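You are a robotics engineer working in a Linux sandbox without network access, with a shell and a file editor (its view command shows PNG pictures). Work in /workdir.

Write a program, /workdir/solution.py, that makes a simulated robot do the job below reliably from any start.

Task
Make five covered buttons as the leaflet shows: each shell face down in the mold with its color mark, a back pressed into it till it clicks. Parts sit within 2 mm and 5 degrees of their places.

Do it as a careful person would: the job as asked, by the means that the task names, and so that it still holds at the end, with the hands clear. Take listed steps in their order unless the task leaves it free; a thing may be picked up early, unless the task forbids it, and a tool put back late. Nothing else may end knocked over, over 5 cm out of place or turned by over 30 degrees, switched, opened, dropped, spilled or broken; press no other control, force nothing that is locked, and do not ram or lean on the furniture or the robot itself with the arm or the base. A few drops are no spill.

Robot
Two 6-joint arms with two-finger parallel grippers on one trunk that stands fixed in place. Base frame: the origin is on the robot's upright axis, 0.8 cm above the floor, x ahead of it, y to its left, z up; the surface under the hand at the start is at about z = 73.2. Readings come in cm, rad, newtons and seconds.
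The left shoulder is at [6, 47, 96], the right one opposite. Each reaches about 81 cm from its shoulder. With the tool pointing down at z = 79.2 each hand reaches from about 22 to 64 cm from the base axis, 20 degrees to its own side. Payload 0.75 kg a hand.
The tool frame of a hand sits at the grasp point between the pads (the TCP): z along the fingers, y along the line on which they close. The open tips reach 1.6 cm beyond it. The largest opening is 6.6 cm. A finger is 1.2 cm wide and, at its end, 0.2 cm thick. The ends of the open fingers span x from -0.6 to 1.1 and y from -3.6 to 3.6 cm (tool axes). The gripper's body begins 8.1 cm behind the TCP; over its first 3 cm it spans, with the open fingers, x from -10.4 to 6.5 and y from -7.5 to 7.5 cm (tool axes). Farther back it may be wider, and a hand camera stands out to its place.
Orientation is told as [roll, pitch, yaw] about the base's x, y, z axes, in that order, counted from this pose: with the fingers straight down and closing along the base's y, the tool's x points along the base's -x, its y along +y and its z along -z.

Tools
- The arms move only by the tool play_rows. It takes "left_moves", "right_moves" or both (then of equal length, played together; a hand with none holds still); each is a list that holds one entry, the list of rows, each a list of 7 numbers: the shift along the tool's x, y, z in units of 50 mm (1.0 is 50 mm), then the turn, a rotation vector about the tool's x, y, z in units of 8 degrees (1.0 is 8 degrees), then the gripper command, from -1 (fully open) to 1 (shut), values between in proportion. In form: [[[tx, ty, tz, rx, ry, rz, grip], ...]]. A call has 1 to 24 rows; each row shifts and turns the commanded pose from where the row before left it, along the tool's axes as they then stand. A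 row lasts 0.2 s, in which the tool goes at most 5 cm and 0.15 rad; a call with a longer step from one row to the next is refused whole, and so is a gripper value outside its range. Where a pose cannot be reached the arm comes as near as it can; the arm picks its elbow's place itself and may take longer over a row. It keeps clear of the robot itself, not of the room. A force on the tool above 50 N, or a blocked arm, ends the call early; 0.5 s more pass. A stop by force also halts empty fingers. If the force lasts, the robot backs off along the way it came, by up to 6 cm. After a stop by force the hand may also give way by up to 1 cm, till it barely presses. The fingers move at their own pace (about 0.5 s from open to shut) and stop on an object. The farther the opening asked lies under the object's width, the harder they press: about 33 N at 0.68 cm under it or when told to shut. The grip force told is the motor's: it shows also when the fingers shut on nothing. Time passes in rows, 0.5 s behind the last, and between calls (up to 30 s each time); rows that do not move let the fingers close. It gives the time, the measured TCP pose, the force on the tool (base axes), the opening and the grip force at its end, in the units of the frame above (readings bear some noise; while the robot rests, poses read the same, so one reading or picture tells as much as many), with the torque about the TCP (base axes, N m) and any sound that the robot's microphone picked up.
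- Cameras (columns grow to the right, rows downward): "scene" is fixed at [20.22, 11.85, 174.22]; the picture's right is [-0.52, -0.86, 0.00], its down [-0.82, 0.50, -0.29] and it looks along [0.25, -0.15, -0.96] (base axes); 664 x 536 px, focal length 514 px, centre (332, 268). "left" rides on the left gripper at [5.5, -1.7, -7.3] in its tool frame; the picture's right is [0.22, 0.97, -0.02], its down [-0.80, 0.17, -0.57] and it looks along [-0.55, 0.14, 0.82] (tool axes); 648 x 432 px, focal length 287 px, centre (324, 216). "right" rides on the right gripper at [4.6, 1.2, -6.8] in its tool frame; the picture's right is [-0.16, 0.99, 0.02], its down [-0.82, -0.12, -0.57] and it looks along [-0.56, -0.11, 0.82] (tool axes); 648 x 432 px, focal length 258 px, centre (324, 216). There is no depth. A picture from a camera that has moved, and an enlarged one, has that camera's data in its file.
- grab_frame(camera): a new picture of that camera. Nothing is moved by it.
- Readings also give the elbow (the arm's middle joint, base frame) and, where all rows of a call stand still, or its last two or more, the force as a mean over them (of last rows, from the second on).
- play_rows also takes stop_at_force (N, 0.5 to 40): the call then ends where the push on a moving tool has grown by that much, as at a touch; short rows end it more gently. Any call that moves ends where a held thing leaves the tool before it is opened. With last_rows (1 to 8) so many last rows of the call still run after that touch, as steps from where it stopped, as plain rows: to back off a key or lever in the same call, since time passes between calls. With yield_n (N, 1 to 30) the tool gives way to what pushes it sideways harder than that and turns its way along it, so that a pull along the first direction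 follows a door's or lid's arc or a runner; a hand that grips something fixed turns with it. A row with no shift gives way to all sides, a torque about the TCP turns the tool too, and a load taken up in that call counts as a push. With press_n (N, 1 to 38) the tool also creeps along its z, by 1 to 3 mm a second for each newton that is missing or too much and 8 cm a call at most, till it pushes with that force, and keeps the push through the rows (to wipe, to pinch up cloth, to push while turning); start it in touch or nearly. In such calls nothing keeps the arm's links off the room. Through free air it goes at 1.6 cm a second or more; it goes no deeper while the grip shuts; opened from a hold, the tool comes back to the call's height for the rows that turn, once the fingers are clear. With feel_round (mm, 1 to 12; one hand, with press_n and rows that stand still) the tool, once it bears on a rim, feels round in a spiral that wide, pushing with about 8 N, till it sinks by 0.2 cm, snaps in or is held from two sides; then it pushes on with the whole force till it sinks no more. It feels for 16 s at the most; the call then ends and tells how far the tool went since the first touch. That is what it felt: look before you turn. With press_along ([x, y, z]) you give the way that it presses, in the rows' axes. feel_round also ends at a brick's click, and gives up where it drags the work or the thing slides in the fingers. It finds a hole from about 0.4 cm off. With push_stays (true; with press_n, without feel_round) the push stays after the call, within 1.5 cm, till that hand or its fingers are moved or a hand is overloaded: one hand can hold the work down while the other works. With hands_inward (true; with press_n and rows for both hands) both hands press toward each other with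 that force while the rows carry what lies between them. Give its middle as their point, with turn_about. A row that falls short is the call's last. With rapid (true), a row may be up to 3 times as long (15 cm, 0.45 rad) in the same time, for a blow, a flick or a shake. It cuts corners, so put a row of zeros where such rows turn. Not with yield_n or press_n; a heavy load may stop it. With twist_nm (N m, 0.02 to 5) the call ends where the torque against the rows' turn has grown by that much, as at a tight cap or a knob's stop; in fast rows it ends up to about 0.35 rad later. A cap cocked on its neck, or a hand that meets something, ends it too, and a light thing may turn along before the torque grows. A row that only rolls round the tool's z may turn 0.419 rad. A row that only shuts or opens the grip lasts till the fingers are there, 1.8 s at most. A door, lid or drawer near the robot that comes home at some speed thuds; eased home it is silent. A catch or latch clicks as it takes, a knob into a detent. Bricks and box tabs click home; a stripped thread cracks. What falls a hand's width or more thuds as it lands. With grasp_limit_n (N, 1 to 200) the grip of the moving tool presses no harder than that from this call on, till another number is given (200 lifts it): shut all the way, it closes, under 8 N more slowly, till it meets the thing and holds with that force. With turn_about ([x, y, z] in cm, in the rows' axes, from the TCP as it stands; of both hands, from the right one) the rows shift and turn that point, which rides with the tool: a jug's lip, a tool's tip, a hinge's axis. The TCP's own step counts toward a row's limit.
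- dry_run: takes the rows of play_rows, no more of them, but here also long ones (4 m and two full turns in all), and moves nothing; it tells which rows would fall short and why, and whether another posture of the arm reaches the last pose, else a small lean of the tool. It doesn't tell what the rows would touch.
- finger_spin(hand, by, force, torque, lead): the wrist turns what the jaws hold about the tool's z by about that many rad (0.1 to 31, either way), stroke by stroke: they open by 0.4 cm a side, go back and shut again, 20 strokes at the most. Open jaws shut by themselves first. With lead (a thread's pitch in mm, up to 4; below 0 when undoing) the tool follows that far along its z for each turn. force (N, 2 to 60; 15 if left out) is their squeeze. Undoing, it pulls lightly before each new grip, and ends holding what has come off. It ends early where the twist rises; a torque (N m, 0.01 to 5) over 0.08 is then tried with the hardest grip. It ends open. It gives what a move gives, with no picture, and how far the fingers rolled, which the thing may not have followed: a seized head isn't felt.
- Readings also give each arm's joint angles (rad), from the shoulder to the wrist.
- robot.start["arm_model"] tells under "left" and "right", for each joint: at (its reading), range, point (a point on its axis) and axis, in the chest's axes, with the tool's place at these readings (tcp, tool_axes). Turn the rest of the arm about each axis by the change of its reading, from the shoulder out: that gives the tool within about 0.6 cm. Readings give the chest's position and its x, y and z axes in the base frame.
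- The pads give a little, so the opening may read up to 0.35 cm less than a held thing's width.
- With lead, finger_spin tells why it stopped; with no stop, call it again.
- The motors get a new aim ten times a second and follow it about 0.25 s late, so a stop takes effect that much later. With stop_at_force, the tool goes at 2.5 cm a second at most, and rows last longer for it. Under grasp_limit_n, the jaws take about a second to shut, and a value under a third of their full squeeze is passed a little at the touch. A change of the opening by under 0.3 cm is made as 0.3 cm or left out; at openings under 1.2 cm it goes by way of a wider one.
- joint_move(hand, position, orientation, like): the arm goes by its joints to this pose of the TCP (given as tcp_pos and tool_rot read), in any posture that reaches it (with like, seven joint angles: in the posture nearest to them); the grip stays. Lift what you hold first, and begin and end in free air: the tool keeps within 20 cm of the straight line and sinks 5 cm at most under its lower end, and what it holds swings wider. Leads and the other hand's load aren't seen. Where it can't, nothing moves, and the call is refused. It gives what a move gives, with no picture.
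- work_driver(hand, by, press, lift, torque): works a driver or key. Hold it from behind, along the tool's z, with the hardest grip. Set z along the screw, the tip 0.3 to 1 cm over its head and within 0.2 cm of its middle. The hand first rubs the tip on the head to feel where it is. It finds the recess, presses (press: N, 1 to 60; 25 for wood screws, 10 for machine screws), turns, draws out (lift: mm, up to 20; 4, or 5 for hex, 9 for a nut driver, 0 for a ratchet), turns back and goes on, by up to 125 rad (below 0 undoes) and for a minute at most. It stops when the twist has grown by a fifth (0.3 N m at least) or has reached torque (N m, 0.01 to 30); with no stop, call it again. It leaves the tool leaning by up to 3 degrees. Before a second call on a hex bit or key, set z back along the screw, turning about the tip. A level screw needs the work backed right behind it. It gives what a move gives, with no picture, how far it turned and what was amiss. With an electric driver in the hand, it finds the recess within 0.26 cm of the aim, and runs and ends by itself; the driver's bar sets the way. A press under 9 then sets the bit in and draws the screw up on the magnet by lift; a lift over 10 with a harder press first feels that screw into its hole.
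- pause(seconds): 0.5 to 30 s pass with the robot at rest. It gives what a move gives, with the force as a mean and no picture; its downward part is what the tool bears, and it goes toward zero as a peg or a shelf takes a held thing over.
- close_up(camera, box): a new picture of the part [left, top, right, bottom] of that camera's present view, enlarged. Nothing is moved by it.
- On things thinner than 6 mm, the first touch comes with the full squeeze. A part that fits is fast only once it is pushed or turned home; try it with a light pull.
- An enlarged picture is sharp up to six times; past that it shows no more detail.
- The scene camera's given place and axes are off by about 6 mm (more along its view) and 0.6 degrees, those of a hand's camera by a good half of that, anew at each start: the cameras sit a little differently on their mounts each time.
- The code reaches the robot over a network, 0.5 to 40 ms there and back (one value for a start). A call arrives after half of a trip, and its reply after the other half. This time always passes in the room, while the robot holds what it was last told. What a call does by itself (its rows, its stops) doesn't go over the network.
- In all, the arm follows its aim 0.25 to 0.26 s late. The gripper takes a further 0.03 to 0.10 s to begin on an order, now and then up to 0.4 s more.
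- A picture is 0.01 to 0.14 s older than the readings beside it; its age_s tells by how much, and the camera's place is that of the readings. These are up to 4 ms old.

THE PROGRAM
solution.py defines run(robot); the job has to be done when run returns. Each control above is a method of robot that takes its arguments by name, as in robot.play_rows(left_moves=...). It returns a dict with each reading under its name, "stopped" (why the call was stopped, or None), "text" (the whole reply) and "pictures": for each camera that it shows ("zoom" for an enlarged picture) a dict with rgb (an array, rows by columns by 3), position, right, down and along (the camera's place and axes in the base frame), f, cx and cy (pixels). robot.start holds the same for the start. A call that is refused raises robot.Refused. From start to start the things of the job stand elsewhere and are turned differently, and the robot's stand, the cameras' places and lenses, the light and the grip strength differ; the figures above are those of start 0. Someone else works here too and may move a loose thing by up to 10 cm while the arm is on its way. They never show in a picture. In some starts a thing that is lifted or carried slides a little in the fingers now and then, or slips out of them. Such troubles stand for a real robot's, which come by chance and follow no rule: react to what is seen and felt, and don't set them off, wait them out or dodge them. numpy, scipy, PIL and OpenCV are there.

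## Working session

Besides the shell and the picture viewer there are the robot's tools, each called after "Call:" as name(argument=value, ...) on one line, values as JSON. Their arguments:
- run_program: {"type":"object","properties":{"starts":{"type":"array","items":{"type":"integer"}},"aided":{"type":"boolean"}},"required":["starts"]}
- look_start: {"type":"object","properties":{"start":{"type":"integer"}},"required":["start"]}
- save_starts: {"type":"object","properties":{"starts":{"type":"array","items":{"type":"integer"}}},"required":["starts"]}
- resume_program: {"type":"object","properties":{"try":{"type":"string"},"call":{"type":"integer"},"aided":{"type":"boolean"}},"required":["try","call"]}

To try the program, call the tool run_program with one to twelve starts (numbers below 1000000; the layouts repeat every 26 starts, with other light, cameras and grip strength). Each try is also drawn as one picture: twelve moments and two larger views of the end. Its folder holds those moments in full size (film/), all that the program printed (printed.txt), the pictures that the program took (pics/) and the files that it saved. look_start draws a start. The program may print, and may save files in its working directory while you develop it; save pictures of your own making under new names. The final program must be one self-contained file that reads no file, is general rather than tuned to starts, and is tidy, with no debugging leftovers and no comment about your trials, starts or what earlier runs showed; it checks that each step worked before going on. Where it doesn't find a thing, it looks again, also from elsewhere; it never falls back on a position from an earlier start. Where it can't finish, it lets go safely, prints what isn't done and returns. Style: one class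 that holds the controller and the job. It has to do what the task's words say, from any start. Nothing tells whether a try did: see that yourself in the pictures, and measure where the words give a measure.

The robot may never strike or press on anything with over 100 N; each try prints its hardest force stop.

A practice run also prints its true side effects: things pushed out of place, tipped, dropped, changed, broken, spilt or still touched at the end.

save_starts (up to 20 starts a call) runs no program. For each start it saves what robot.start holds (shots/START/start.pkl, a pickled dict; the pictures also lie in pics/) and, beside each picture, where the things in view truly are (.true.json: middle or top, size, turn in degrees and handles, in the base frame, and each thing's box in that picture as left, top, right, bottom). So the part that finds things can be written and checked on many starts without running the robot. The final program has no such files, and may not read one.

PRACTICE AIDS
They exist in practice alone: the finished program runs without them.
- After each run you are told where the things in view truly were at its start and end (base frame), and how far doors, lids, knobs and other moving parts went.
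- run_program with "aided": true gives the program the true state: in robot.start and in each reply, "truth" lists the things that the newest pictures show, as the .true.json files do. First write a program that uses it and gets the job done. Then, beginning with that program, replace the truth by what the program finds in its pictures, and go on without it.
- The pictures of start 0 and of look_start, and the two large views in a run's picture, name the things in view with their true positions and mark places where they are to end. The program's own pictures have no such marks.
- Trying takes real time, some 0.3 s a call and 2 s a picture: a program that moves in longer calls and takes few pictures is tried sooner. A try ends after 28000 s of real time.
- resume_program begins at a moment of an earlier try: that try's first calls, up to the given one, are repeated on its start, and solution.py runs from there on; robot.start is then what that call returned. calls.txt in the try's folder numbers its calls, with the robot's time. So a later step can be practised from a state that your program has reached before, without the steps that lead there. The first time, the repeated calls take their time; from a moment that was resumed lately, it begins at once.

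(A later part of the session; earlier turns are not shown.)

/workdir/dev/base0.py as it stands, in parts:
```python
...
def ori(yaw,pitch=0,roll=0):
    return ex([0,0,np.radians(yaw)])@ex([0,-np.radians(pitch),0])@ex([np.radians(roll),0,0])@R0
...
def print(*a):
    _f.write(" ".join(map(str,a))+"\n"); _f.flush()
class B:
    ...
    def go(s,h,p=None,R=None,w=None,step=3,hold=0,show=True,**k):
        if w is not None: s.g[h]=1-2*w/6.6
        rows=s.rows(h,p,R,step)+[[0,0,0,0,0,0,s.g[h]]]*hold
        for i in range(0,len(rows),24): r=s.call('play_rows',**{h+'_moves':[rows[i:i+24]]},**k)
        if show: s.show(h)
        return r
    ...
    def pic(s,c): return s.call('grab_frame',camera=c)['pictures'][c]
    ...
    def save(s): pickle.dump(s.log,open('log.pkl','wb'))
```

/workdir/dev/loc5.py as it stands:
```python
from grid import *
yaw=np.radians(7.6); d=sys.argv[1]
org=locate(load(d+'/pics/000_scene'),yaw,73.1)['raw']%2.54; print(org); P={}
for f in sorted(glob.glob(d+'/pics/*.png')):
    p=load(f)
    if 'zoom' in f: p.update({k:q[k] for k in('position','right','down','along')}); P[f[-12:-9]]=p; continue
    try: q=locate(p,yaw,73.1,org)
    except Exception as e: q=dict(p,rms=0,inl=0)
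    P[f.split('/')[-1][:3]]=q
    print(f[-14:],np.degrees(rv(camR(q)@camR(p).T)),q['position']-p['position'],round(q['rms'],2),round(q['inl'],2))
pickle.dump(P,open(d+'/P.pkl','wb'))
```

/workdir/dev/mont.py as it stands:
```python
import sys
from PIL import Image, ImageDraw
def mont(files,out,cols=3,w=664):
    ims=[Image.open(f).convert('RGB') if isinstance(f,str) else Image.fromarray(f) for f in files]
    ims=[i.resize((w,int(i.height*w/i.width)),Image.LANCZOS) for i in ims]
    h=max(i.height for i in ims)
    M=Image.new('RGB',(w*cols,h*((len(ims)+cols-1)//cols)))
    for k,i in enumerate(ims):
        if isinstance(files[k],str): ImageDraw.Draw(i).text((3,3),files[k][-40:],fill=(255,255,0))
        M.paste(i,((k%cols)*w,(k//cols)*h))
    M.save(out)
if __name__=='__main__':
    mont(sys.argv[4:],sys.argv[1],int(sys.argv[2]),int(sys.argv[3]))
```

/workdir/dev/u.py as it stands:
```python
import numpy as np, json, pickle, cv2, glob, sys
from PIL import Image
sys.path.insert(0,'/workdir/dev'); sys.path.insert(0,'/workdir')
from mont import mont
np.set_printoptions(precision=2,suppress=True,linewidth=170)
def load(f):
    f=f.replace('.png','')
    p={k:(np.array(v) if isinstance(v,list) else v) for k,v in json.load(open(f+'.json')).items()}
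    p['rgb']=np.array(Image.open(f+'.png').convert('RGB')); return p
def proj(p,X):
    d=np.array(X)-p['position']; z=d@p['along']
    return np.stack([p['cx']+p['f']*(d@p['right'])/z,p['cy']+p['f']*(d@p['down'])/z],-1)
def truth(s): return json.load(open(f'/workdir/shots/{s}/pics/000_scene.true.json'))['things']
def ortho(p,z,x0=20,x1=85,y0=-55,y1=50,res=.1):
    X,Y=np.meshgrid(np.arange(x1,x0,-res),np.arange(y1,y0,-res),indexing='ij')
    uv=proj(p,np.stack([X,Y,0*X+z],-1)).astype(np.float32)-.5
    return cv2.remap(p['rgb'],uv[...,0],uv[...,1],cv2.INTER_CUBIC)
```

View /workdir/v/a.png

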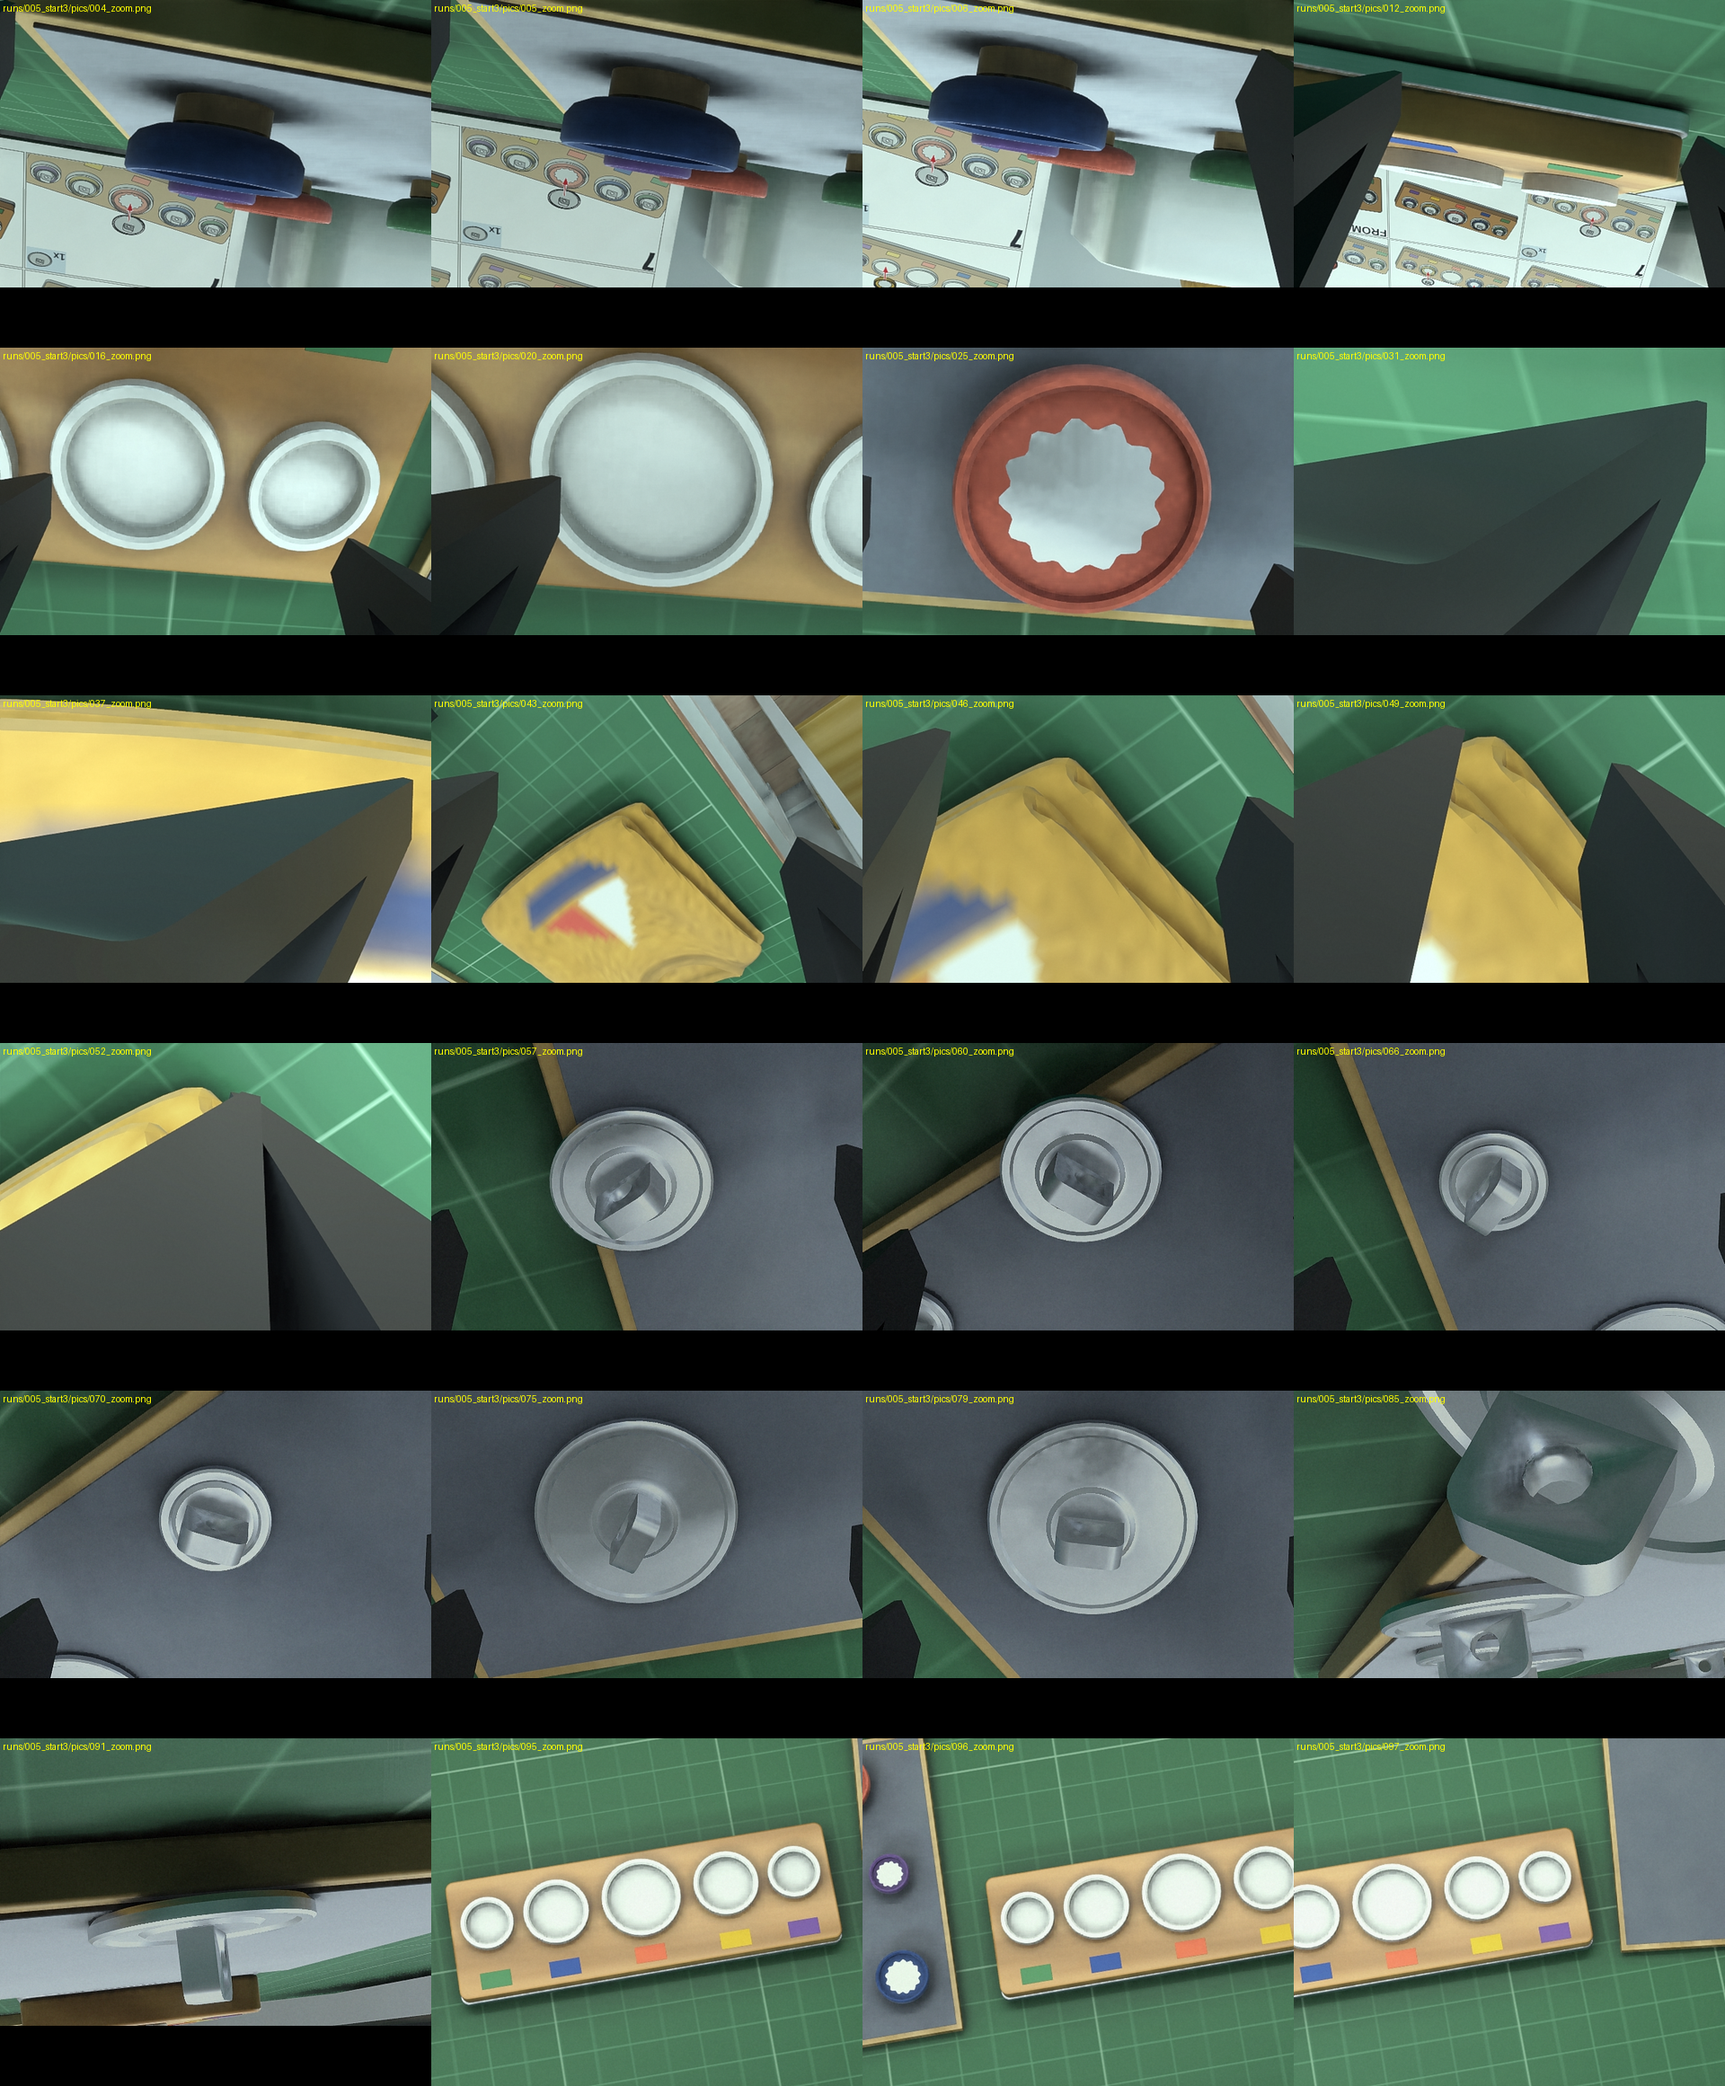

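```bash
cd /workdir; cat > dev/grid.py <<'E'
from u import *
from scipy.spatial.transform import Rotation as Rot
from scipy import ndimage as ndi
from scipy.optimize import least_squares
def rv(R): return Rot.from_matrix(R).as_rotvec()
def ex(v): return Rot.from_rotvec(v).as_matrix()
def unit(v): return v/np.linalg.norm(v,axis=-1,keepdims=True)
def camR(p):
    U,_,V=np.linalg.svd(np.stack([p['right'],p['down'],p['along']],1)); return U@V
def ridges(p,sig=1.4):
    g=p['rgb'].astype(np.float32); b=cv2.GaussianBlur(g,(0,0),2)
    m=(b[...,1]>b[...,0]*1.0+2)&(b[...,1]>b[...,2]*.8)&(b[...,1]>30)
    m=cv2.erode(m.astype(np.uint8),np.ones((5,5)),borderValue=0)>0
    L=np.log(g.mean(2)+15)
    D=lambda a,c: ndi.gaussian_filter(L,sig,order=(a,c))[m]
    gx,gy,xx,xy,yy=D(0,1),D(1,0),D(0,2),D(1,1),D(2,0)
    h=np.hypot((xx-yy)/2,xy); lam=(xx+yy)/2-h; l2=lam+2*h
    a=.5*np.arctan2(-2*xy,yy-xx); nx,ny=np.cos(a),np.sin(a)
    t=-(gx*nx+gy*ny)/np.minimum(lam,-1e-9)
    k=(lam<-.006)&(np.abs(l2)<-.4*lam)&(np.abs(t)<.65)
    m[m]=k; lab=ndi.label(m,np.ones((3,3)))[0][m]-1; v,u=np.nonzero(m)
    z=u+.5-p['cx']+(t*nx)[k]+1j*(v+.5-p['cy']+(t*ny)[k]); N=np.bincount(lab)
    mean=lambda w:((np.bincount(lab,w.real)+1j*np.bincount(lab,w.imag))/N)[lab]
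    e=z-mean(z); m2=mean(e*e); ok=(N[lab]>=8)&(mean(e*e.conj()).real-abs(m2)<.3)
    ray=np.stack([z.real/p['f'],z.imag/p['f'],0*u+1],1); a=np.angle(m2)/2
    return ray[ok],unit(np.cross(ray,np.stack([np.cos(a),np.sin(a),0*a],1)))[ok],np.minimum(N[lab],40)[ok]/40
def locate(p,yaw,ztab,origin=None,scene=False):
    ray,n,st=ridges(p); R=camR(p); Z=ex([0,0,yaw]); G=Z.T@R
    ok=unit(ray)@R[2]<-.25; ray,n,st=ray[ok],n[ok],st[ok]
    for c in (.15,.1,.06,.04,.02,.015,.01):
        w=n@G.T; ax=(np.abs(w[:,1])<np.abs(w[:,0])).astype(int); e=np.eye(3)[ax]
        r=(w*e).sum(1); J=np.cross(w,e); W=st/(1+(r/c)**2)**2
        G=ex(-np.linalg.solve(J.T@(J*W[:,None])+np.diag([1,1,0])*1e6*scene,J.T@(W*r)))@G
    ok=abs(r)<.06; ray,fam,st=ray[ok],1-ax[ok],st[ok]; d=ray@G.T; k=np.arange(len(fam))
    u=d[k,fam]/-d[:,2]; c=Z.T@p['position']; hs=(c[2]-ztab)+np.arange(-2,2,.01)*(2 if scene else 1); hs=hs[hs>.6*(c[2]-ztab)]
    S=np.stack([(np.exp(2j*np.pi*hs[:,None]*u[fam==a][::3]/2.54)).sum(1) for a in (0,1)],1); j=np.abs(S).sum(1).argmax()
    x=np.r_[-np.angle(S[j])/2/np.pi*2.54,hs[j]];G1=G
    for it in range(6):
        d=ray@G.T; u=d[k,fam]/-d[:,2]; L=np.round((x[fam]+u*x[2])/2.54)*2.54-x[fam]
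        n=np.zeros_like(d); n[k,fam]=x[2]; n[:,2]=L; s=p['f']/np.linalg.norm((n@G)[:,:2],axis=1)
        r=(n*d).sum(1)*s; J=np.zeros((len(r),6)); J[:,:3]=np.cross(d,n); J[k,3+fam]=-d[:,2]; J[:,5]=d[k,fam]; J*=s[:,None]
        W=st/(1+(r/(2 if it<3 else .6))**2)**2
        dx=-np.linalg.solve(J.T@(J*W[:,None]),J.T@(W*r)); G=ex(dx[:3])@G; x+=dx[3:]
    if origin is not None:
        x[:2]+=origin; x[:2]+=np.round((c[:2]-x[:2])/2.54)*2.54
    q=dict(p); R=Z@G; q.update(position=Z@x+[0,0,ztab],right=R[:,0],down=R[:,1],along=R[:,2],rms=np.degrees(np.linalg.norm(rv(G@G1.T))),inl=(np.abs(r)<.7).mean(),raw=c[:2]-x[:2],n=len(r))
    return q
E
sed -i "s/yaw,73.1)\['raw'\]/yaw,73.1,scene=True)['raw']/; s/locate(p,yaw,73.1,org)/locate(p,yaw,73.1,org,'scene' in f)/" dev/loc5.py; python3 dev/loc5.py runs/005_start3 | sed -n '1,8p;20,30p'
python3 - <<'E'
import sys,time; sys.path.insert(0,'dev')
from grid import *
for s in range(32):
    t=truth(s)[0]; yaw=np.radians(t['yaw']+90); z=t['foot_top_z'][0]; out=[]
    org=locate(load(f'shots/{s}/pics/000_scene'),yaw,z,scene=True)['raw']%2.54
    for c in('scene','left','right'):
        p=load(f'shots/{s}/pics/000_{c}'); q=locate(p,yaw,z,org,c=='scene')
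        out+=['%4.1f %4.1f %4.1f'%tuple(np.degrees(rv(camR(q)@camR(p).T))),'(%4.1f %4.1f %4.1f)'%tuple(q['position']-p['position']),'%.1f %.2f %d |'%(q['rms'],q['inl'],q['n'])]
    print(s,*out)
E
```

```text
[2.2  0.32]
s/000_left.png [ 0.65 -1.19  0.47] [-0.39 -0.71 -0.2 ] 0.18 0.91
/000_right.png [ 1.25 -2.66 -1.05] [-0.76  0.55 -0.42] 0.24 0.94
/000_scene.png [-0.39  0.07  0.45] [-0.   -0.    0.19] 0.39 0.92
s/003_left.png [ 0.35  0.51 -0.16] [-0.58 -0.29  0.  ] 0.56 0.93
s/011_left.png [ 0.18  0.15 -0.45] [-0.52 -0.4  -0.17] 0.24 0.94
s/015_left.png [ 0.66 -0.85  0.19] [-0.31 -0.42 -0.08] 0.31 0.93
s/019_left.png [ 1.01 -1.6   0.  ] [-0.47 -0.5  -0.33] 0.83 0.71
/074_right.png [ 0.06 -3.02 -1.09] [-0.39  0.2  -0.05] 0.07 0.95
/078_right.png [-0.11 -2.79 -1.45] [-0.41 -0.24 -0.23] 0.36 0.73
/084_right.png [-0.92  3.55  0.53] [ 0.58 -0.04 -0.35] 2.15 0.92
/090_right.png [-2.98 -0.69 -1.58] [-0.56 -0.53 -0.35] 0.23 0.89
/094_scene.png [-0.4   0.13  0.44] [0.14 0.04 0.23] 0.42 0.94
0 -0.3 -0.0  0.1 ( 0.0  0.0  0.3) 0.3 0.97 4857 | -2.7 -0.1 -3.0 (-0.1 -0.1 -0.0) 0.1 0.98 5260 | -4.9 -3.8  4.0 (-0.3  0.1 -0.5) 0.1 0.96 6316 |
1 -0.6 -0.5  0.4 ( 0.0  0.0 -0.5) 0.8 0.91 6068 | -3.0  2.2  2.2 (-0.6 -0.4 -0.0) 0.1 0.96 6536 |  4.4 -0.4 -1.7 ( 1.3 -0.2  0.7) 0.1 0.97 2890 |
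2  0.1  0.3 -0.3 (-0.0  0.0 -1.9) 0.3 0.98 9932 | -1.2 -0.8 -3.0 ( 1.1  0.1  0.3) 0.1 0.97 6508 | -0.4 -2.6 -3.2 ( 1.2  0.7 -0.1) 0.5 0.98 5934 |
3 -0.4  0.1  0.9 (-0.0 -0.0  0.2) 0.4 0.92 4879 |  0.7 -1.2  0.9 (-0.5 -0.6 -0.2) 0.2 0.91 4849 |  1.3 -2.7 -0.7 (-0.7  0.7 -0.4) 0.2 0.94 6126 |
4  0.3 -0.2 -0.6 (-0.0  0.0  0.1) 0.4 0.89 9045 | -1.8 -1.9  0.6 (-0.5 -0.8  0.1) 0.3 0.98 3924 | -0.6 -2.4  1.0 ( 0.2 -0.0  0.0) 0.2 0.96 7566 |
5  0.0  0.0 -0.7 ( 0.0 -0.0 -1.3) 0.0 0.97 4450 | -1.9 -1.4  1.1 (-0.2  0.3 -0.4) 0.3 0.98 4829 |  2.3  0.4  0.1 (-0.9  1.0  0.4) 0.3 0.98 6821 |
6 -0.0 -0.5 -0.9 ( 0.0  0.0 -0.2) 0.5 0.98 6291 |  2.0 -0.0  0.3 ( 1.2  0.3 -0.8) 0.4 0.98 5080 | -0.7 -1.6  5.1 (-0.2 -0.6  0.3) 0.2 0.98 3510 |
7  0.7 -0.1 -0.6 ( 0.0  0.0  1.2) 0.7 0.99 8968 |  0.8 -0.6  0.2 ( 0.7 -0.0 -0.3) 0.3 0.98 5681 |  1.2 -2.1  0.7 (-0.2 -0.2 -0.9) 0.2 0.99 6130 |
8  0.0  0.1 -1.0 (-0.0  0.0  0.0) 0.1 0.98 7112 | -4.4  3.0 -0.2 ( 0.2  0.6  0.9) 0.1 0.97 7084 | -0.6  0.4  3.2 ( 0.6 -0.4 -0.2) 0.1 0.98 4720 |
9 -0.1 -0.4  0.4 (-0.0 -0.0 -0.0) 0.4 0.97 6546 |  2.4 -3.4  0.7 (-0.7 -0.3  0.2) 0.1 0.98 7351 |  2.6 -1.8 -2.2 (-0.5  0.3  0.1) 0.2 0.94 6546 |
10 -0.3  0.5  0.4 ( 0.0  0.0  0.1) 0.6 0.97 5754 |  1.0  2.5 -0.0 (-0.5 -0.4  1.2) 0.3 0.98 5709 | -5.8 -3.8  0.2 ( 0.1 -0.2 -0.4) 0.5 0.88 3514 |
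11  0.0 -0.5  0.1 ( 0.0  0.0 -0.1) 0.5 0.96 7066 |  1.3 -2.8  0.3 (-0.1 -0.1  0.1) 0.8 0.98 5189 |  3.2  2.8  0.7 ( 0.7 -0.4  0.5) 0.1 0.98 7141 |
12 -0.6  0.4 -0.5 (-0.0 -0.0  0.1) 0.8 0.97 9096 |  3.4 -1.6  1.2 ( 1.0 -0.1 -0.7) 0.3 0.93 6500 |  1.5  2.7  0.2 ( 0.5 -0.4  0.2) 0.3 0.98 4940 |
13 -0.1  0.9 -0.3 (-0.0 -0.0 -0.8) 0.9 0.94 8604 | -0.6  3.3  2.8 ( 0.7  0.9  0.2) 0.9 0.98 5764 | -1.6 -0.4 -3.1 (-0.3  0.5  0.0) 0.2 0.97 3425 |
14  0.2  0.3  0.2 (-0.0  0.0  0.3) 0.4 0.85 6299 | -0.1  2.4 -1.1 (-0.5  0.2  0.8) 0.3 0.97 6398 | -0.7 -5.5  4.2 (-1.2  0.2 -0.2) 0.1 0.98 5557 |
15 -0.0 -0.7 -0.4 ( 0.0 -0.0  0.7) 0.7 0.97 11940 | -1.3  1.3  2.9 (-0.5  0.1  0.6) 0.2 0.98 5482 |  1.0 -2.6 -1.1 (-0.9  0.9 -0.2) 0.1 0.93 5143 |
16  0.1  0.2  0.4 (-0.0  0.0  0.9) 0.2 0.96 7032 |  2.2  1.4  3.0 ( 0.8 -1.2  0.0) 0.4 0.98 2397 |  1.2  0.0 -2.4 ( 1.1 -0.9  0.1) 0.2 0.97 7038 |
17 -0.2 -0.2  0.6 (-0.0  0.0  0.2) 0.3 0.97 4804 | -1.7  1.7 -0.4 (-0.4 -0.4  0.6) 0.1 0.99 5025 |  2.6 -2.5  2.9 (-0.8 -1.2  0.1) 0.2 0.96 6484 |
18  0.2 -0.4  0.3 ( 0.0  0.0 -0.8) 0.5 0.96 6253 |  2.9 -1.1 -5.5 (-0.2  0.3 -0.1) 0.1 0.97 2248 |  1.2 -1.9 -0.2 (-0.8  0.1  0.1) 0.2 0.98 3855 |
19 -1.0 -0.1  0.2 ( 0.0  0.0 -0.3) 1.1 0.95 5307 |  2.9 -1.7 -0.6 ( 1.1  0.4 -0.4) 0.2 0.95 4090 | -0.1 -2.7 -0.3 ( 0.2  1.0 -0.5) 0.9 0.95 6320 |
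20  0.1  0.4  0.9 ( 0.0  0.0 -0.2) 0.4 0.96 5323 | -1.1 -0.7  1.5 (-0.2 -0.3 -0.3) 0.4 0.93 6385 |  0.7  0.5 -3.4 ( 0.5 -0.1 -0.1) 0.2 0.94 4617 |
21  0.2 -0.4 -0.4 (-0.0  0.0  0.8) 0.4 0.98 10714 | -1.2  1.7 -2.2 ( 0.2  0.7  0.6) 0.1 0.98 6058 | -1.6 -0.5 -1.4 (-0.3  0.2  0.3) 0.1 0.98 2431 |
22  0.1 -0.4  0.1 ( 0.0  0.0 -1.0) 0.5 0.76 2563 |  1.7 -0.5  1.3 (-0.1 -0.5  0.2) 0.1 0.98 4561 | -2.8 -0.1  2.2 (-0.5 -0.3  0.5) 0.3 0.98 7235 |
23  0.1  0.1 -0.5 ( 0.0  0.0 -0.7) 0.2 0.97 4798 | -2.3 -0.7 -2.6 (-0.3  1.1 -0.5) 0.3 0.94 4623 |  0.3 -1.1 -4.6 (-0.4 -0.9  0.0) 0.2 0.95 5392 |
24  0.2  0.1 -0.2 (-0.0  0.0 -0.0) 0.2 0.98 7047 | -0.3 -1.3  0.3 ( 0.2 -0.6  0.2) 0.6 0.94 6554 |  6.6  3.2 -2.8 ( 0.5 -0.4  0.6) 0.1 0.98 6957 |
25 -0.1 -0.7  0.1 ( 0.0  0.0  0.3) 0.7 0.92 5811 |  1.9 -0.4  0.3 ( 0.2 -0.4  0.3) 0.4 0.96 3224 |  0.9 -1.2 -1.5 ( 0.4  0.0 -0.6) 0.2 0.97 8900 |
26  0.5  0.4  0.6 ( 0.0 -0.0 -1.2) 0.7 0.93 5219 | -2.7  0.2 -3.4 (-0.3  0.4  0.3) 0.2 0.96 4716 | -3.6 -5.0  3.7 (-0.1  0.5 -1.0) 0.0 0.98 6836 |
27 -0.4 -0.6 -0.3 ( 0.0  0.0  0.2) 0.8 0.92 8702 | -3.5  2.1  3.4 ( 0.4 -0.1 -0.0) 0.1 0.99 7610 |  4.9  0.8 -0.6 (-0.9 -0.1  0.8) 0.4 0.98 6017 |
28  0.0 -0.2 -0.1 ( 0.0 -0.0 -1.2) 0.2 0.86 5536 | -1.0 -0.9 -2.8 (-0.3 -0.4 -0.6) 0.2 0.96 5416 | -0.3 -2.1 -3.6 (-1.1  0.3 -0.1) 0.1 0.92 4044 |
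29  0.3 -0.2  0.5 ( 0.0 -0.0  0.7) 0.4 0.97 5099 |  0.5 -1.0  1.4 ( 1.0 -0.5 -0.8) 0.2 0.98 3757 |  0.6 -2.6 -0.8 ( 0.7  0.9 -0.5) 0.1 0.98 5848 |
30 -0.4  0.0 -0.7 ( 0.0 -0.0  0.5) 0.4 0.97 2440 | -2.3 -2.2  0.6 ( 0.4 -0.6 -0.7) 1.0 0.94 3405 |  0.3 -2.1  0.7 (-0.6  0.4 -0.1) 0.3 0.94 7948 |
31 -0.9 -0.3  0.1 ( 0.0  0.0 -1.6) 0.9 0.97 5224 | -1.4 -1.7  1.2 (-0.6  0.4 -0.0) 0.2 0.98 3665 |  2.1  0.7 -0.1 (-1.0  0.7  0.6) 0.3 0.98 7638 |
```

```bash
cd /workdir; cat > dev/kin.py <<'E'
from grid import *
R0=np.diag([-1.,1,-1]); IX=[0,1,3,4,5,6]
def rpy(v): return Rot.from_euler('xyz',v).as_matrix()@R0
def model(st,h):
    m=st['arm_model'][h]; c=np.array([0,0,96.])
    U,_,V=np.linalg.svd(np.array(m['tool_axes']).T)
    return dict(at=np.array(m['at'])[IX],pt=np.array(m['point'])[IX]+c,ax=unit(np.array(m['axis'])[IX]),p=np.array(m['tcp'])+c,R=U@V)
def fk(m,q):
    R=np.eye(3); t=np.zeros(3); A=[];P=[]
    for i in range(6):
        A.append(R@m['ax'][i]); P.append(R@m['pt'][i]+t); R=R@ex(m['ax'][i]*(q[i]-m['at'][i])); t=P[-1]-R@m['pt'][i]
    p=R@m['p']+t; A=np.array(A); return p,R@m['R'],np.c_[np.cross(A,p-np.array(P)),A].T
def ik(m,p,R,q):
    q=q.copy()
    for i in range(10):
        a,B,J=fk(m,q); q+=np.linalg.lstsq(J,np.r_[p-a,rv(R@B.T)])[0]
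    return q
E
python3 - <<'E'
import sys,time; sys.path.insert(0,'dev')
from kin import *
st=pickle.load(open('shots/3/start.pkl','rb')); L=pickle.load(open('runs/004_start3/log.pkl','rb'))
h='left'; m=model(st,h); D=[];T=[]
for e in L:
    if e['name']!='play_rows' or 'left_moves' not in e['k']: continue
    r=e['r']; q=np.array(r[h+'_joint angles'])[IX]; p,R,J=fk(m,q)
    qr=ik(m,np.array(r[h+'_tcp_pos']),rpy(r[h+'_tool_rot']),q); qc=ik(m,*e['cmd'][h],q)
    J[:3]/=100; tau=J.T@np.r_[r[h+'_contact_force'],r[h+'_torque']]
    D.append(qc-qr);T.append(tau)
    if e['n']>46 or e['n']%3==0: print(e['n'],p-r[h+'_tcp_pos'],np.round((qc-qr)*1000,1),tau,q)
D=np.array(D);T=np.array(T)
for j in range(6): c=np.polyfit(D[:,j],T[:,j],1); print(j,c,np.std(T[:,j]-np.polyval(c,D[:,j])))
print(fk(m,np.zeros(6))[:2])
E
```

```text
3 [ 0.03 -0.    0.03] [ 3.1 -0.2 -0.  -2.9 -6.9 -1. ] [ 0.17  0.83  3.15 -0.03  2.32 -0.04] [0.77 0.6  1.29 0.   1.26 0.77]
6 [0.03 0.01 0.05] [  0.8   3.6  15.5  -2.4 -14.2  -2.2] [-0.41 -2.08 -1.33 -0.14 -0.   -0.01] [0.77 0.68 1.35 0.   1.11 0.77]
9 [ 0.05 -0.02  0.09] [-0.5  4.4  8.9 -2.4 -8.3 -3.4] [ 0.16 -0.99  0.35 -0.    0.77 -0.04] [0.77 0.68 1.35 0.   1.11 0.77]
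12 [0.01 0.04 0.03] [-2.5  3.6  2.5 -3.2 -6.2 -4.1] [-0.03  0.39  3.16 -0.09  2.1   0.  ] [0.77 0.68 1.34 0.   1.11 0.77]
15 [ 0.02 -0.03 -0.02] [-0.8  3.9 -1.5 -3.1 -2.5 -2.4] [ 0.05  0.94  3.38 -0.04  2.06  0.  ] [0.76 0.69 1.33 0.   1.12 0.76]
18 [-0.02 -0.   -0.02] [ 2.  -0.9  7.7 -3.1 -6.8  0.4] [-0.04 -0.72 -0.29 -0.07  0.11 -0.03] [0.76 0.69 1.33 0.   1.12 0.76]
21 [ 0.01  0.07 -0.04] [ 3.4 -8.8  8.4 -2.3 -4.6  2.5] [-0.32 -0.92 -2.31 -0.19 -1.2  -0.06] [0.76 0.69 1.35 0.   1.11 0.76]
27 [-0.02  0.02 -0.03] [  1.5 -18.6   8.1  -3.    0.6   0.9] [ 0.19  0.75 -1.92 -0.   -1.89 -0.02] [0.77 0.69 1.35 0.   1.1  0.77]
30 [-0.06  0.03 -0.06] [  2.1 -22.4   3.1  -3.7   3.    1.8] [-0.34  1.24 -1.52 -0.21 -1.85 -0.03] [0.77 0.69 1.36 0.   1.11 0.77]
33 [-0.06  0.02 -0.06] [  1.6 -23.1   4.4  -2.1   1.    0.7] [ 0.22  1.45 -1.53 -0.02 -1.93 -0.05] [0.77 0.69 1.36 0.   1.11 0.77]
36 [ 0.01 -0.03  0.01] [  1.5 -16.7   4.7  -2.1  -2.9   0.5] [ 0.17 -0.1  -2.72 -0.01 -1.86 -0.02] [0.77 0.69 1.36 0.   1.11 0.77]
39 [ 0.03 -0.02  0.03] [  1.4 -11.9   4.4  -3.   -2.4   0.8] [ 0.09 -0.4  -2.13 -0.06 -1.29 -0.07] [0.77 0.69 1.36 0.   1.1  0.77]
42 [-0.01  0.01  0.  ] [ -1.6 -16.5   6.9  -2.2  -2.5  -2.6] [ 0.03 -0.46 -2.77 -0.03 -1.76  0.01] [0.77 0.69 1.36 0.   1.1  0.77]
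45 [0.05 0.06 0.02] [ -3.3 -20.4   1.3  -2.8  -0.8  -3.9] [ 0.08  0.12 -3.59 -0.04 -2.59 -0.02] [0.77 0.69 1.38 0.   1.09 0.77]
47 [0.04 0.03 0.02] [ -2.6 -24.6   6.2  -2.8  -1.4  -3.2] [ 0.05  0.08 -3.58 -0.03 -2.57  0.03] [0.76 0.69 1.38 0.   1.09 0.76]
49 [-0.03 -0.01 -0.04] [  2.  -24.4  -1.   -2.   -0.6  -7.6] [-0.18  2.68  1.18  0.01 -0.38  0.01] [ 0.77  0.67  1.35  0.    1.15 -0.01]
51 [ 0.   -0.    0.05] [  4.3 -20.5   7.5 -10.8 -11.9   7.1] [-0.49  0.51 -3.29  0.01 -2.19  0.11] [0.8  0.61 1.5  0.   0.71 0.01]
53 [-0.    0.03 -0.01] [ 2.2  6.8 -6.2 -3.6  5.9 -3.6] [-0.11  1.32  3.61  0.12  2.48  0.08] [ 0.8   0.8   1.06  0.    1.28 -0.77]
55 [-0.02 -0.07  0.02] [ 1.5 -0.5  6.1 -2.1 -5.6  5.5] [-0.09  0.57  2.24 -0.    1.6   0.  ] [0.8  0.8  1.05 0.   1.28 1.58]
57 [-0.01 -0.    0.04] [ -2.8 -30.1  18.1   0.5 -10.5   5.7] [-0.07 -0.39 -3.83  0.04 -2.93  0.01] [0.78 0.78 1.15 0.   1.24 2.33]
59 [ 0.02 -0.01  0.03] [  2.6 -21.6   6.7  -5.4  -8.    7.6] [-0.47  0.58 -2.91  0.12 -1.83  0.1 ] [0.77 0.54 1.56 0.14 0.63 2.85]
61 [-0.07  0.02 -0.08] [ -2.  -24.7  11.7 -13.7  -2.7   0.8] [-0.01  0.65 -2.79  0.11 -2.19  0.05] [0.47 0.45 1.74 0.01 0.98 0.46]
63 [ 0.    0.01 -0.01] [  3.1 -22.2  -5.  -11.4   2.6   1.7] [-0.07  1.85  0.79 -0.13 -0.46 -0.03] [ 0.46  0.32  1.65  0.01  1.2  -0.06]
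65 [ 0.02  0.05 -0.02] [  3.6   6.8  -0.3  -7.7 -11.3  11.1] [-0.15  0.45  2.75  0.02  2.01  0.05] [0.94 0.64 1.5  0.01 1.   0.41]
67 [ 0.01  0.01 -0.02] [  5.9 -22.2 -11.1  -1.3  11.3   8.3] [ 0.53  1.74  0.28  0.15 -0.81 -0.01] [0.94 0.48 1.31 0.   1.38 0.94]
69 [ 0.04  0.03 -0.04] [ 5.2  6.9 -6.3 -0.5 -3.4  9.4] [ 0.4   0.32  2.39  0.05  1.95 -0.07] [0.96 0.55 1.31 0.   1.29 0.96]
73 [ 0.04  0.02 -0.04] [ 3.9  5.3 -4.  -0.  -1.4  5.7] [-0.44  0.82  3.07 -0.29  2.05 -0.07] [0.97 0.55 1.3  0.   1.29 2.54]
0 [-22.36   0.04] 0.2452271121307246
1 [-14.45   0.07] 0.8868756041851573
2 [-250.89    0.48] 2.114399615212416
3 [-6.32 -0.05] 0.09342040856444869
4 [-115.13   -0.95] 1.6988671307634553
5 [-0.05 -0.01] 0.0405424238686946
(array([ 11.94,  47.01, 175.97]), array([[ 1.,  0., -0.],
       [-0.,  1., -0.],
       [ 0.,  0.,  1.]]))
```

```bash
cd /workdir; (cat dev/base0.py; echo "def unit(v): return v/np.linalg.norm(v,axis=-1,keepdims=True)"; tail -n +2 dev/kin.py) > dev/base1.py; cat dev/base1.py > solution.py; cat >> solution.py <<'E'
def run(robot):
    b=B(robot); h='left'; m=model(robot.start,h); zt=robot.start['truth'][0]['foot_top_z'][0]
    b.go('right',[30,-45,100],ori(45))
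    b.go(h,[44,8,86],ori(0,10),hold=3); q0=ik(m,*b.cmd[h],m['at'])
    A=np.array([1,3,2,2,2,2])*1e-3
    for k in list(range(1,11))+list(range(9,-11,-1))+list(range(-9,11))+[10,10,5,0,-5,-10,-10,-10,10,10,10,-10,-10]:
        b.go(h,*fk(m,q0+A*k)[:2],hold=1)
    b.go(h,[30,2,zt+12],ori(0),w=0); b.go(h,[30,2,zt+3],hold=3); b.pic(h)
    for k in range(10): b.go(h,b.cmd[h][0]-[0,0,.25],hold=1); b.pic(h)
    q0=ik(m,*b.cmd[h],m['at']); J=fk(m,q0)[2]; dq=J[2]/-100/np.array([80,80,80,10,10,10.])
    for F in (2,4,6,8,10,12,8,4,0):
        r=b.go(h,*fk(m,q0+dq*F)[:2],step=.3,hold=3); b.pic(h)
        if r['stopped'] : break
    b.go(h,[30,2,zt+4],hold=3); b.pic(h)
    b.save()
E
```

```text
(no output)
```

Call:
run_program(starts=[3,8], aided=true)

```text
start 3: the program ran to its end; ended at 87 s after 100 calls; force stops 1, the hardest at 52 N; side effects: none; picture: runs/006_start3/film.png
truly, at the start (base frame, cm): mold block middle [44.3, 3.9, 74.6], turned -82.0 degrees; button shell middle [46.4, 32.6, 75.3], turned -82.0 degrees; button shell middle [39.7, 24.2, 75.3], turned -82.0 degrees; button shell middle [54.3, 29.1, 75.3], turned -82.0 degrees; button shell middle [38.7, 31.6, 75.3], turned -82.0 degrees; button shell middle [47.4, 25.2, 75.3], turned -82.0 degrees; small button back middle [66.2, -17.0, 74.7], turned -67.0 degrees; medium button back middle [49.9, -30.1, 74.7], turned 116.0 degrees; large button back middle [62.2, -25.6, 74.7], turned -38.0 degrees; medium button back middle [41.9, -31.8, 74.5], turned 123.0 degrees; small button back middle [55.9, -28.7, 74.7], turned 131.0 degrees; backs board middle [53.9, -21.8, 73.6], turned -89.0 degrees; shell board middle [46.3, 30.9, 73.9], turned -82.0 degrees
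truly, at the end (base frame, cm): mold block middle [44.3, 3.9, 74.6], turned -82.0 degrees; button shell middle [46.4, 32.6, 75.3], turned -82.0 degrees; button shell middle [39.7, 24.2, 75.3], turned -82.0 degrees; button shell middle [54.3, 29.1, 75.3], turned -82.0 degrees; button shell middle [38.7, 31.6, 75.3], turned -82.0 degrees; button shell middle [47.4, 25.2, 75.3], turned -82.0 degrees; small button back middle [66.2, -17.0, 74.7], turned -67.0 degrees; medium button back middle [49.9, -30.1, 74.7], turned 116.0 degrees; large button back middle [62.2, -25.6, 74.7], turned -38.0 degrees; medium button back middle [41.9, -31.8, 74.5], turned 123.0 degrees; small button back middle [55.9, -28.7, 74.7], turned 131.0 degrees; backs board middle [53.9, -21.8, 73.6], turned -89.0 degrees; shell board middle [46.3, 30.9, 73.9], turned -82.0 degrees

start 8: the program ran to its end; ended at 97 s after 108 calls; force stops 0; side effects: none; picture: runs/006_start8/film.png
truly, at the start (base frame, cm): mold block middle [47.8, -7.4, 76.4], turned -104.0 degrees; button shell middle [60.3, 18.8, 77.1], turned -104.0 degrees; button shell middle [49.7, 12.8, 77.1], turned -104.0 degrees; button shell middle [67.4, 11.9, 77.1], turned -104.0 degrees; button shell middle [51.7, 20.9, 77.1], turned -104.0 degrees; button shell middle [58.3, 10.7, 77.1], turned -104.0 degrees; small button back middle [31.4, -39.1, 75.5], turned 30.0 degrees; medium button back middle [38.1, -32.8, 76.5], turned 159.0 degrees; large button back middle [56.7, -35.2, 76.5], turned -125.0 degrees; medium button back middle [37.8, -43.9, 75.5], turned -107.0 degrees; small button back middle [48.5, -42.3, 76.5], turned 160.0 degrees; backs board middle [48.3, -35.3, 75.4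], turned -110.0 degrees; shell board middle [59.5, 17.1, 75.7], turned -104.0 degrees
truly, at the end (base frame, cm): mold block middle [47.8, -7.4, 76.4], turned -104.0 degrees; button shell middle [60.3, 18.8, 77.1], turned -104.0 degrees; button shell middle [49.7, 12.8, 77.1], turned -104.0 degrees; button shell middle [67.4, 11.9, 77.1], turned -104.0 degrees; button shell middle [51.7, 20.9, 77.1], turned -104.0 degrees; button shell middle [58.3, 10.7, 77.1], turned -104.0 degrees; small button back middle [31.4, -39.1, 75.5], turned 30.0 degrees; medium button back middle [38.1, -32.8, 76.5], turned 159.0 degrees; large button back middle [56.7, -35.2, 76.5], turned -125.0 degrees; medium button back middle [37.8, -43.9, 75.5], turned -107.0 degrees; small button back middle [48.5, -42.3, 76.5], turned 160.0 degrees; backs board middle [48.3, -35.3, 75.4], turned -110.0 degrees; shell board middle [59.5, 17.1, 75.7], turned -104.0 degrees
```

```bash
cd /workdir; python3 -c "import matplotlib; print(matplotlib.__version__)"; python3 - <<'E'
import sys,time; sys.path.insert(0,'dev')
from kin import *
im=np.full((600,1500,3),255,np.uint8)
for row,d in enumerate(sorted(glob.glob('runs/*'))[-2:]):
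    s=int(d.split('start')[1]); st=pickle.load(open(f'shots/{s}/start.pkl','rb')); L=pickle.load(open(d+'/log.pkl','rb'))
    t=truth(s)[0]; yaw=np.radians(t['yaw']+90); z=t['foot_top_z'][0];org=locate(load(f'shots/{s}/pics/000_left'),yaw,z)['raw']%2.54
    h='left'; m=model(st,h); Q=[]; pics=sorted(glob.glob(d+'/pics/*left.png'))[1:]
    p0=st['pictures'][h]; tc=camR(p0).T@(np.array(st[h+'_tcp_pos'])-p0['position'])
    for e in L[1:]:
        r=e['last']; q=np.array(r[h+'_joint angles'])[IX]
        qr=ik(m,np.array(r[h+'_tcp_pos']),rpy(r[h+'_tool_rot']),q); qc=ik(m,*e['cmd'][h],q)
        if e['n']<=65: Q.append((qc,(qr+q)/2))
        if e['name']=='grab_frame':
            p=load(pics.pop(0)); g=locate(p,yaw,z,org); tt=g['position']+camR(g)@tc
            print(e['n'],e['cmd'][h][0][2].round(2),r[h+'_tcp_pos'],tt-r[h+'_tcp_pos'],np.degrees(rv(camR(g)@camR(p).T)),np.round((qc-qr)*1000).astype(int),r.get(h+'_mean force',r[h+'_contact_force']),r['stopped'] or '')
    Q=np.array(Q); Q=(Q-Q[0,0])*1000/np.array([1,3,2,2,2,2])
    for j in range(6):
        P=np.int32(np.c_[125+250*j+Q[:,0,j]*10,150+300*row-Q[:,1,j]*10])
        cv2.line(im,(25+250*j,250+300*row),(225+250*j,50+300*row),(200,200,200))
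        cv2.polylines(im,[P[:51]],False,(0,0,255)); cv2.polylines(im,[P[50:]],False,(255,150,150))
        for k,x in enumerate(P): cv2.circle(im,tuple(map(int,x)),2,(0,0,0) if k<51 else (255,0,0),-1)
Image.fromarray(im).save('v/a.png')
E
```

```text
68 76.1 [30.11, 1.74, 76.83] [ 0.4   0.4  -0.17] [ 0.46 -0.91  0.57] [-3 11  7  7 -9 -1] [0.84, -1.33, 3.22] 
70 75.85 [30.12, 1.86, 76.3] [ 0.39  0.39 -0.13] [ 0.43 -0.89  0.56] [-2  5  7  7 -9 -2] [-1.5, 2.2, 3.1] 
72 75.6 [30.15, 1.81, 76.07] [ 0.37  0.4  -0.12] [ 0.41 -0.94  0.54] [-2  6  7  8 -7 -2] [-0.9, 3.1, 4.5] 
74 75.35 [30.13, 1.88, 75.77] [ 0.37  0.4  -0.17] [ 0.43 -0.88  0.56] [-1  5  6  7 -8 -1] [-2.3, 3.6, 3.3] 
76 75.1 [30.11, 1.88, 75.54] [ 0.37  0.41 -0.15] [ 0.41 -0.9   0.57] [-1  6  6  6 -9 -2] [-3.3, 4.7, 3.5] 
78 74.85 [30.11, 1.89, 75.35] [ 0.37  0.39 -0.16] [ 0.44 -0.94  0.55] [-2  8  5  7 -9 -2] [-2.4, 3.5, 3.7] 
80 74.6 [30.13, 1.84, 75.12] [ 0.37  0.39 -0.15] [ 0.42 -0.91  0.56] [-1  8  5  6 -8 -1] [-0.4, 1.3, 4.2] 
82 74.35 [30.12, 1.84, 75.03] [ 0.37  0.41 -0.14] [ 0.42 -0.94  0.55] [ -1  11   5   6 -11  -1] [-3.3, 4.9, 7.0] 
84 74.1 [30.12, 1.84, 75.03] [ 0.37  0.41 -0.14] [ 0.42 -0.94  0.55] [ -1  16   4   6 -15   0] [-4.3, 5.5, 11.5] 
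86 73.85 [30.12, 1.83, 75.03] [ 0.37  0.42 -0.14] [ 0.42 -0.94  0.56] [ -2  21   4   6 -20   0] [-5.3, 9.2, 14.4] 
88 73.6 [30.12, 1.83, 75.03] [ 0.37  0.42 -0.14] [ 0.42 -0.95  0.56] [ -2  26   3   6 -25   0] [-6.2, 12.4, 18.9] 
90 72.81 [30.13, 1.81, 75.02] [ 0.36  0.44 -0.14] [ 0.46 -1.09  0.59] [ -2  38  11   6 -25   2] [-3.67, 6.22, 28.9] 
92 72.02 [30.13, 1.81, 75.02] [ 0.36  0.44 -0.13] [ 0.42 -0.95  0.58] [ -1  52  15   5 -22   5] [-4.04, 7.58, 35.11] 
94 71.25 [30.12, 1.81, 75.02] [ 0.37  0.44 -0.13] [ 0.42 -0.94  0.59] [ -1  65  21   5 -22   5] [-6.87, 12.65, 37.16] 
96 70.49 [30.13, 1.81, 75.02] [ 0.37  0.44 -0.13] [ 0.41 -0.95  0.62] [  0  77  27   2 -22   7] [-5.95, 11.31, 47.04] 
98 69.75 [30.14, 2.05, 75.05] [ 0.36  0.43 -0.17] [ 0.54 -1.22  0.59] [  2  91  32   2 -32  12] [-3.0, 5.1, 1.1] stopped in row 3 (left hand): the force on the tool passed its limit at 52 N (the readings are from after the stop); the commanded pose is now the measured one
100 77.1 [30.75, 0.55, 81.28] [ 0.33  0.35 -0.18] [ 0.46 -1.11  0.61] [ -2  66  28   3 -20   8] [0.93, -1.44, -5.84] 
68 77.9 [30.25, 1.71, 78.66] [-0.19 -0.57  0.59] [-3.63  2.94  2.51] [-1 11  8  7 -5  0] [1.58, -2.81, 3.47] 
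70 77.65 [30.27, 1.74, 78.37] [-0.21 -0.6   0.62] [-3.63  2.91  2.52] [-1  9  9  8 -7 -1] [0.4, -3.2, 3.6] 
72 77.4 [30.27, 1.75, 78.17] [-0.21 -0.6   0.59] [-3.66  2.92  2.54] [ 0 11  9  7 -8  0] [1.3, -2.1, 4.1] 
74 77.15 [30.23, 1.82, 77.8] [-0.19 -0.62  0.6 ] [-3.65  2.93  2.55] [  0   8   9   8 -10  -1] [0.2, 0.7, 3.7] 
76 76.9 [30.23, 1.8, 77.52] [-0.2  -0.58  0.62] [-3.65  2.92  2.59] [ -1   7  11   8 -12  -2] [-1.1, 2.2, 2.8] 
78 76.65 [30.24, 1.76, 77.34] [-0.18 -0.59  0.59] [-3.57  2.84  2.63] [-1  9  9  9 -8 -2] [-0.6, 0.8, 3.4] 
80 76.4 [30.29, 1.69, 77.12] [-0.19 -0.59  0.6 ] [-3.53  2.77  2.64] [-1  8 11  9 -8 -3] [1.4, -3.0, 3.8] 
82 76.15 [30.28, 1.7, 76.92] [-0.17 -0.58  0.59] [-3.57  2.88  2.68] [-1 10 10  9 -8 -3] [0.8, -1.7, 3.6] 
84 75.9 [30.24, 1.76, 76.57] [-0.16 -0.58  0.6 ] [-3.56  2.78  2.67] [ -1   8  11   9 -11  -4] [0.1, -0.5, 2.7] 
86 75.65 [30.23, 1.8, 76.29] [-0.17 -0.59  0.59] [-3.56  2.8   2.69] [  0   7  11   7 -12  -2] [-1.4, 2.1, 2.6] 
88 75.4 [30.24, 1.78, 76.18] [-0.17 -0.58  0.6 ] [-3.55  2.8   2.7 ] [  0  10  11   7 -14  -2] [-1.3, 1.9, 6.4] 
90 74.6 [30.26, 1.79, 76.17] [-0.18 -0.59  0.6 ] [-3.58  2.8   2.7 ] [  2  24  14   1 -11   1] [-0.03, 0.86, 14.82] 
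92 73.81 [30.26, 1.8, 76.18] [-0.18 -0.6   0.59] [-3.54  2.75  2.7 ] [ 2 38 19  3 -9  0] [-2.81, 6.57, 20.5] 
94 73.03 [30.27, 1.8, 76.18] [-0.19 -0.59  0.59] [-3.6   2.82  2.73] [ 2 50 26  3 -9  0] [-0.23, 1.32, 27.23] 
96 72.26 [30.28, 1.81, 76.18] [-0.2  -0.6   0.59] [-3.55  2.74  2.7 ] [ 3 64 30  0 -8  1] [-0.65, 2.06, 32.65] 
98 71.51 [30.29, 1.82, 76.18] [-0.21 -0.61  0.58] [-3.58  2.74  2.67] [ 3 76 36  0 -8  1] [0.37, 1.18, 41.68] 
100 70.76 [30.29, 1.83, 76.18] [-0.21 -0.62  0.58] [-3.54  2.71  2.69] [ 4 90 41 -2 -5  2] [2.92, -3.24, 47.79] 
102 72.26 [30.28, 1.82, 76.18] [-0.2  -0.61  0.58] [-3.57  2.75  2.69] [ 3 64 30  0 -8  0] [2.13, -2.22, 36.0] 
104 73.81 [30.26, 1.8, 76.17] [-0.18 -0.59  0.6 ] [-3.57  2.78  2.72] [ 3 38 18  0 -8 -1] [-0.93, 2.86, 22.01] 
106 75.4 [30.25, 1.79, 76.16] [-0.17 -0.58  0.61] [-3.6   2.8   2.71] [ 2 12  6  0 -7 -1] [-2.33, 4.68, 8.58] 
108 78.9 [29.9, 2.37, 77.98] [-0.21 -0.59  0.6 ] [-3.67  2.92  2.58] [  2 -20   3   0  -7  -1] [2.87, -5.42, -5.87] Traceback (most recent call last):
  File "<string>", line 1, in <module>
    import matplotlib; print(matplotlib.__version__)
    ^^^^^^^^^^^^^^^^^
ModuleNotFoundError: No module named 'matplotlib'
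```

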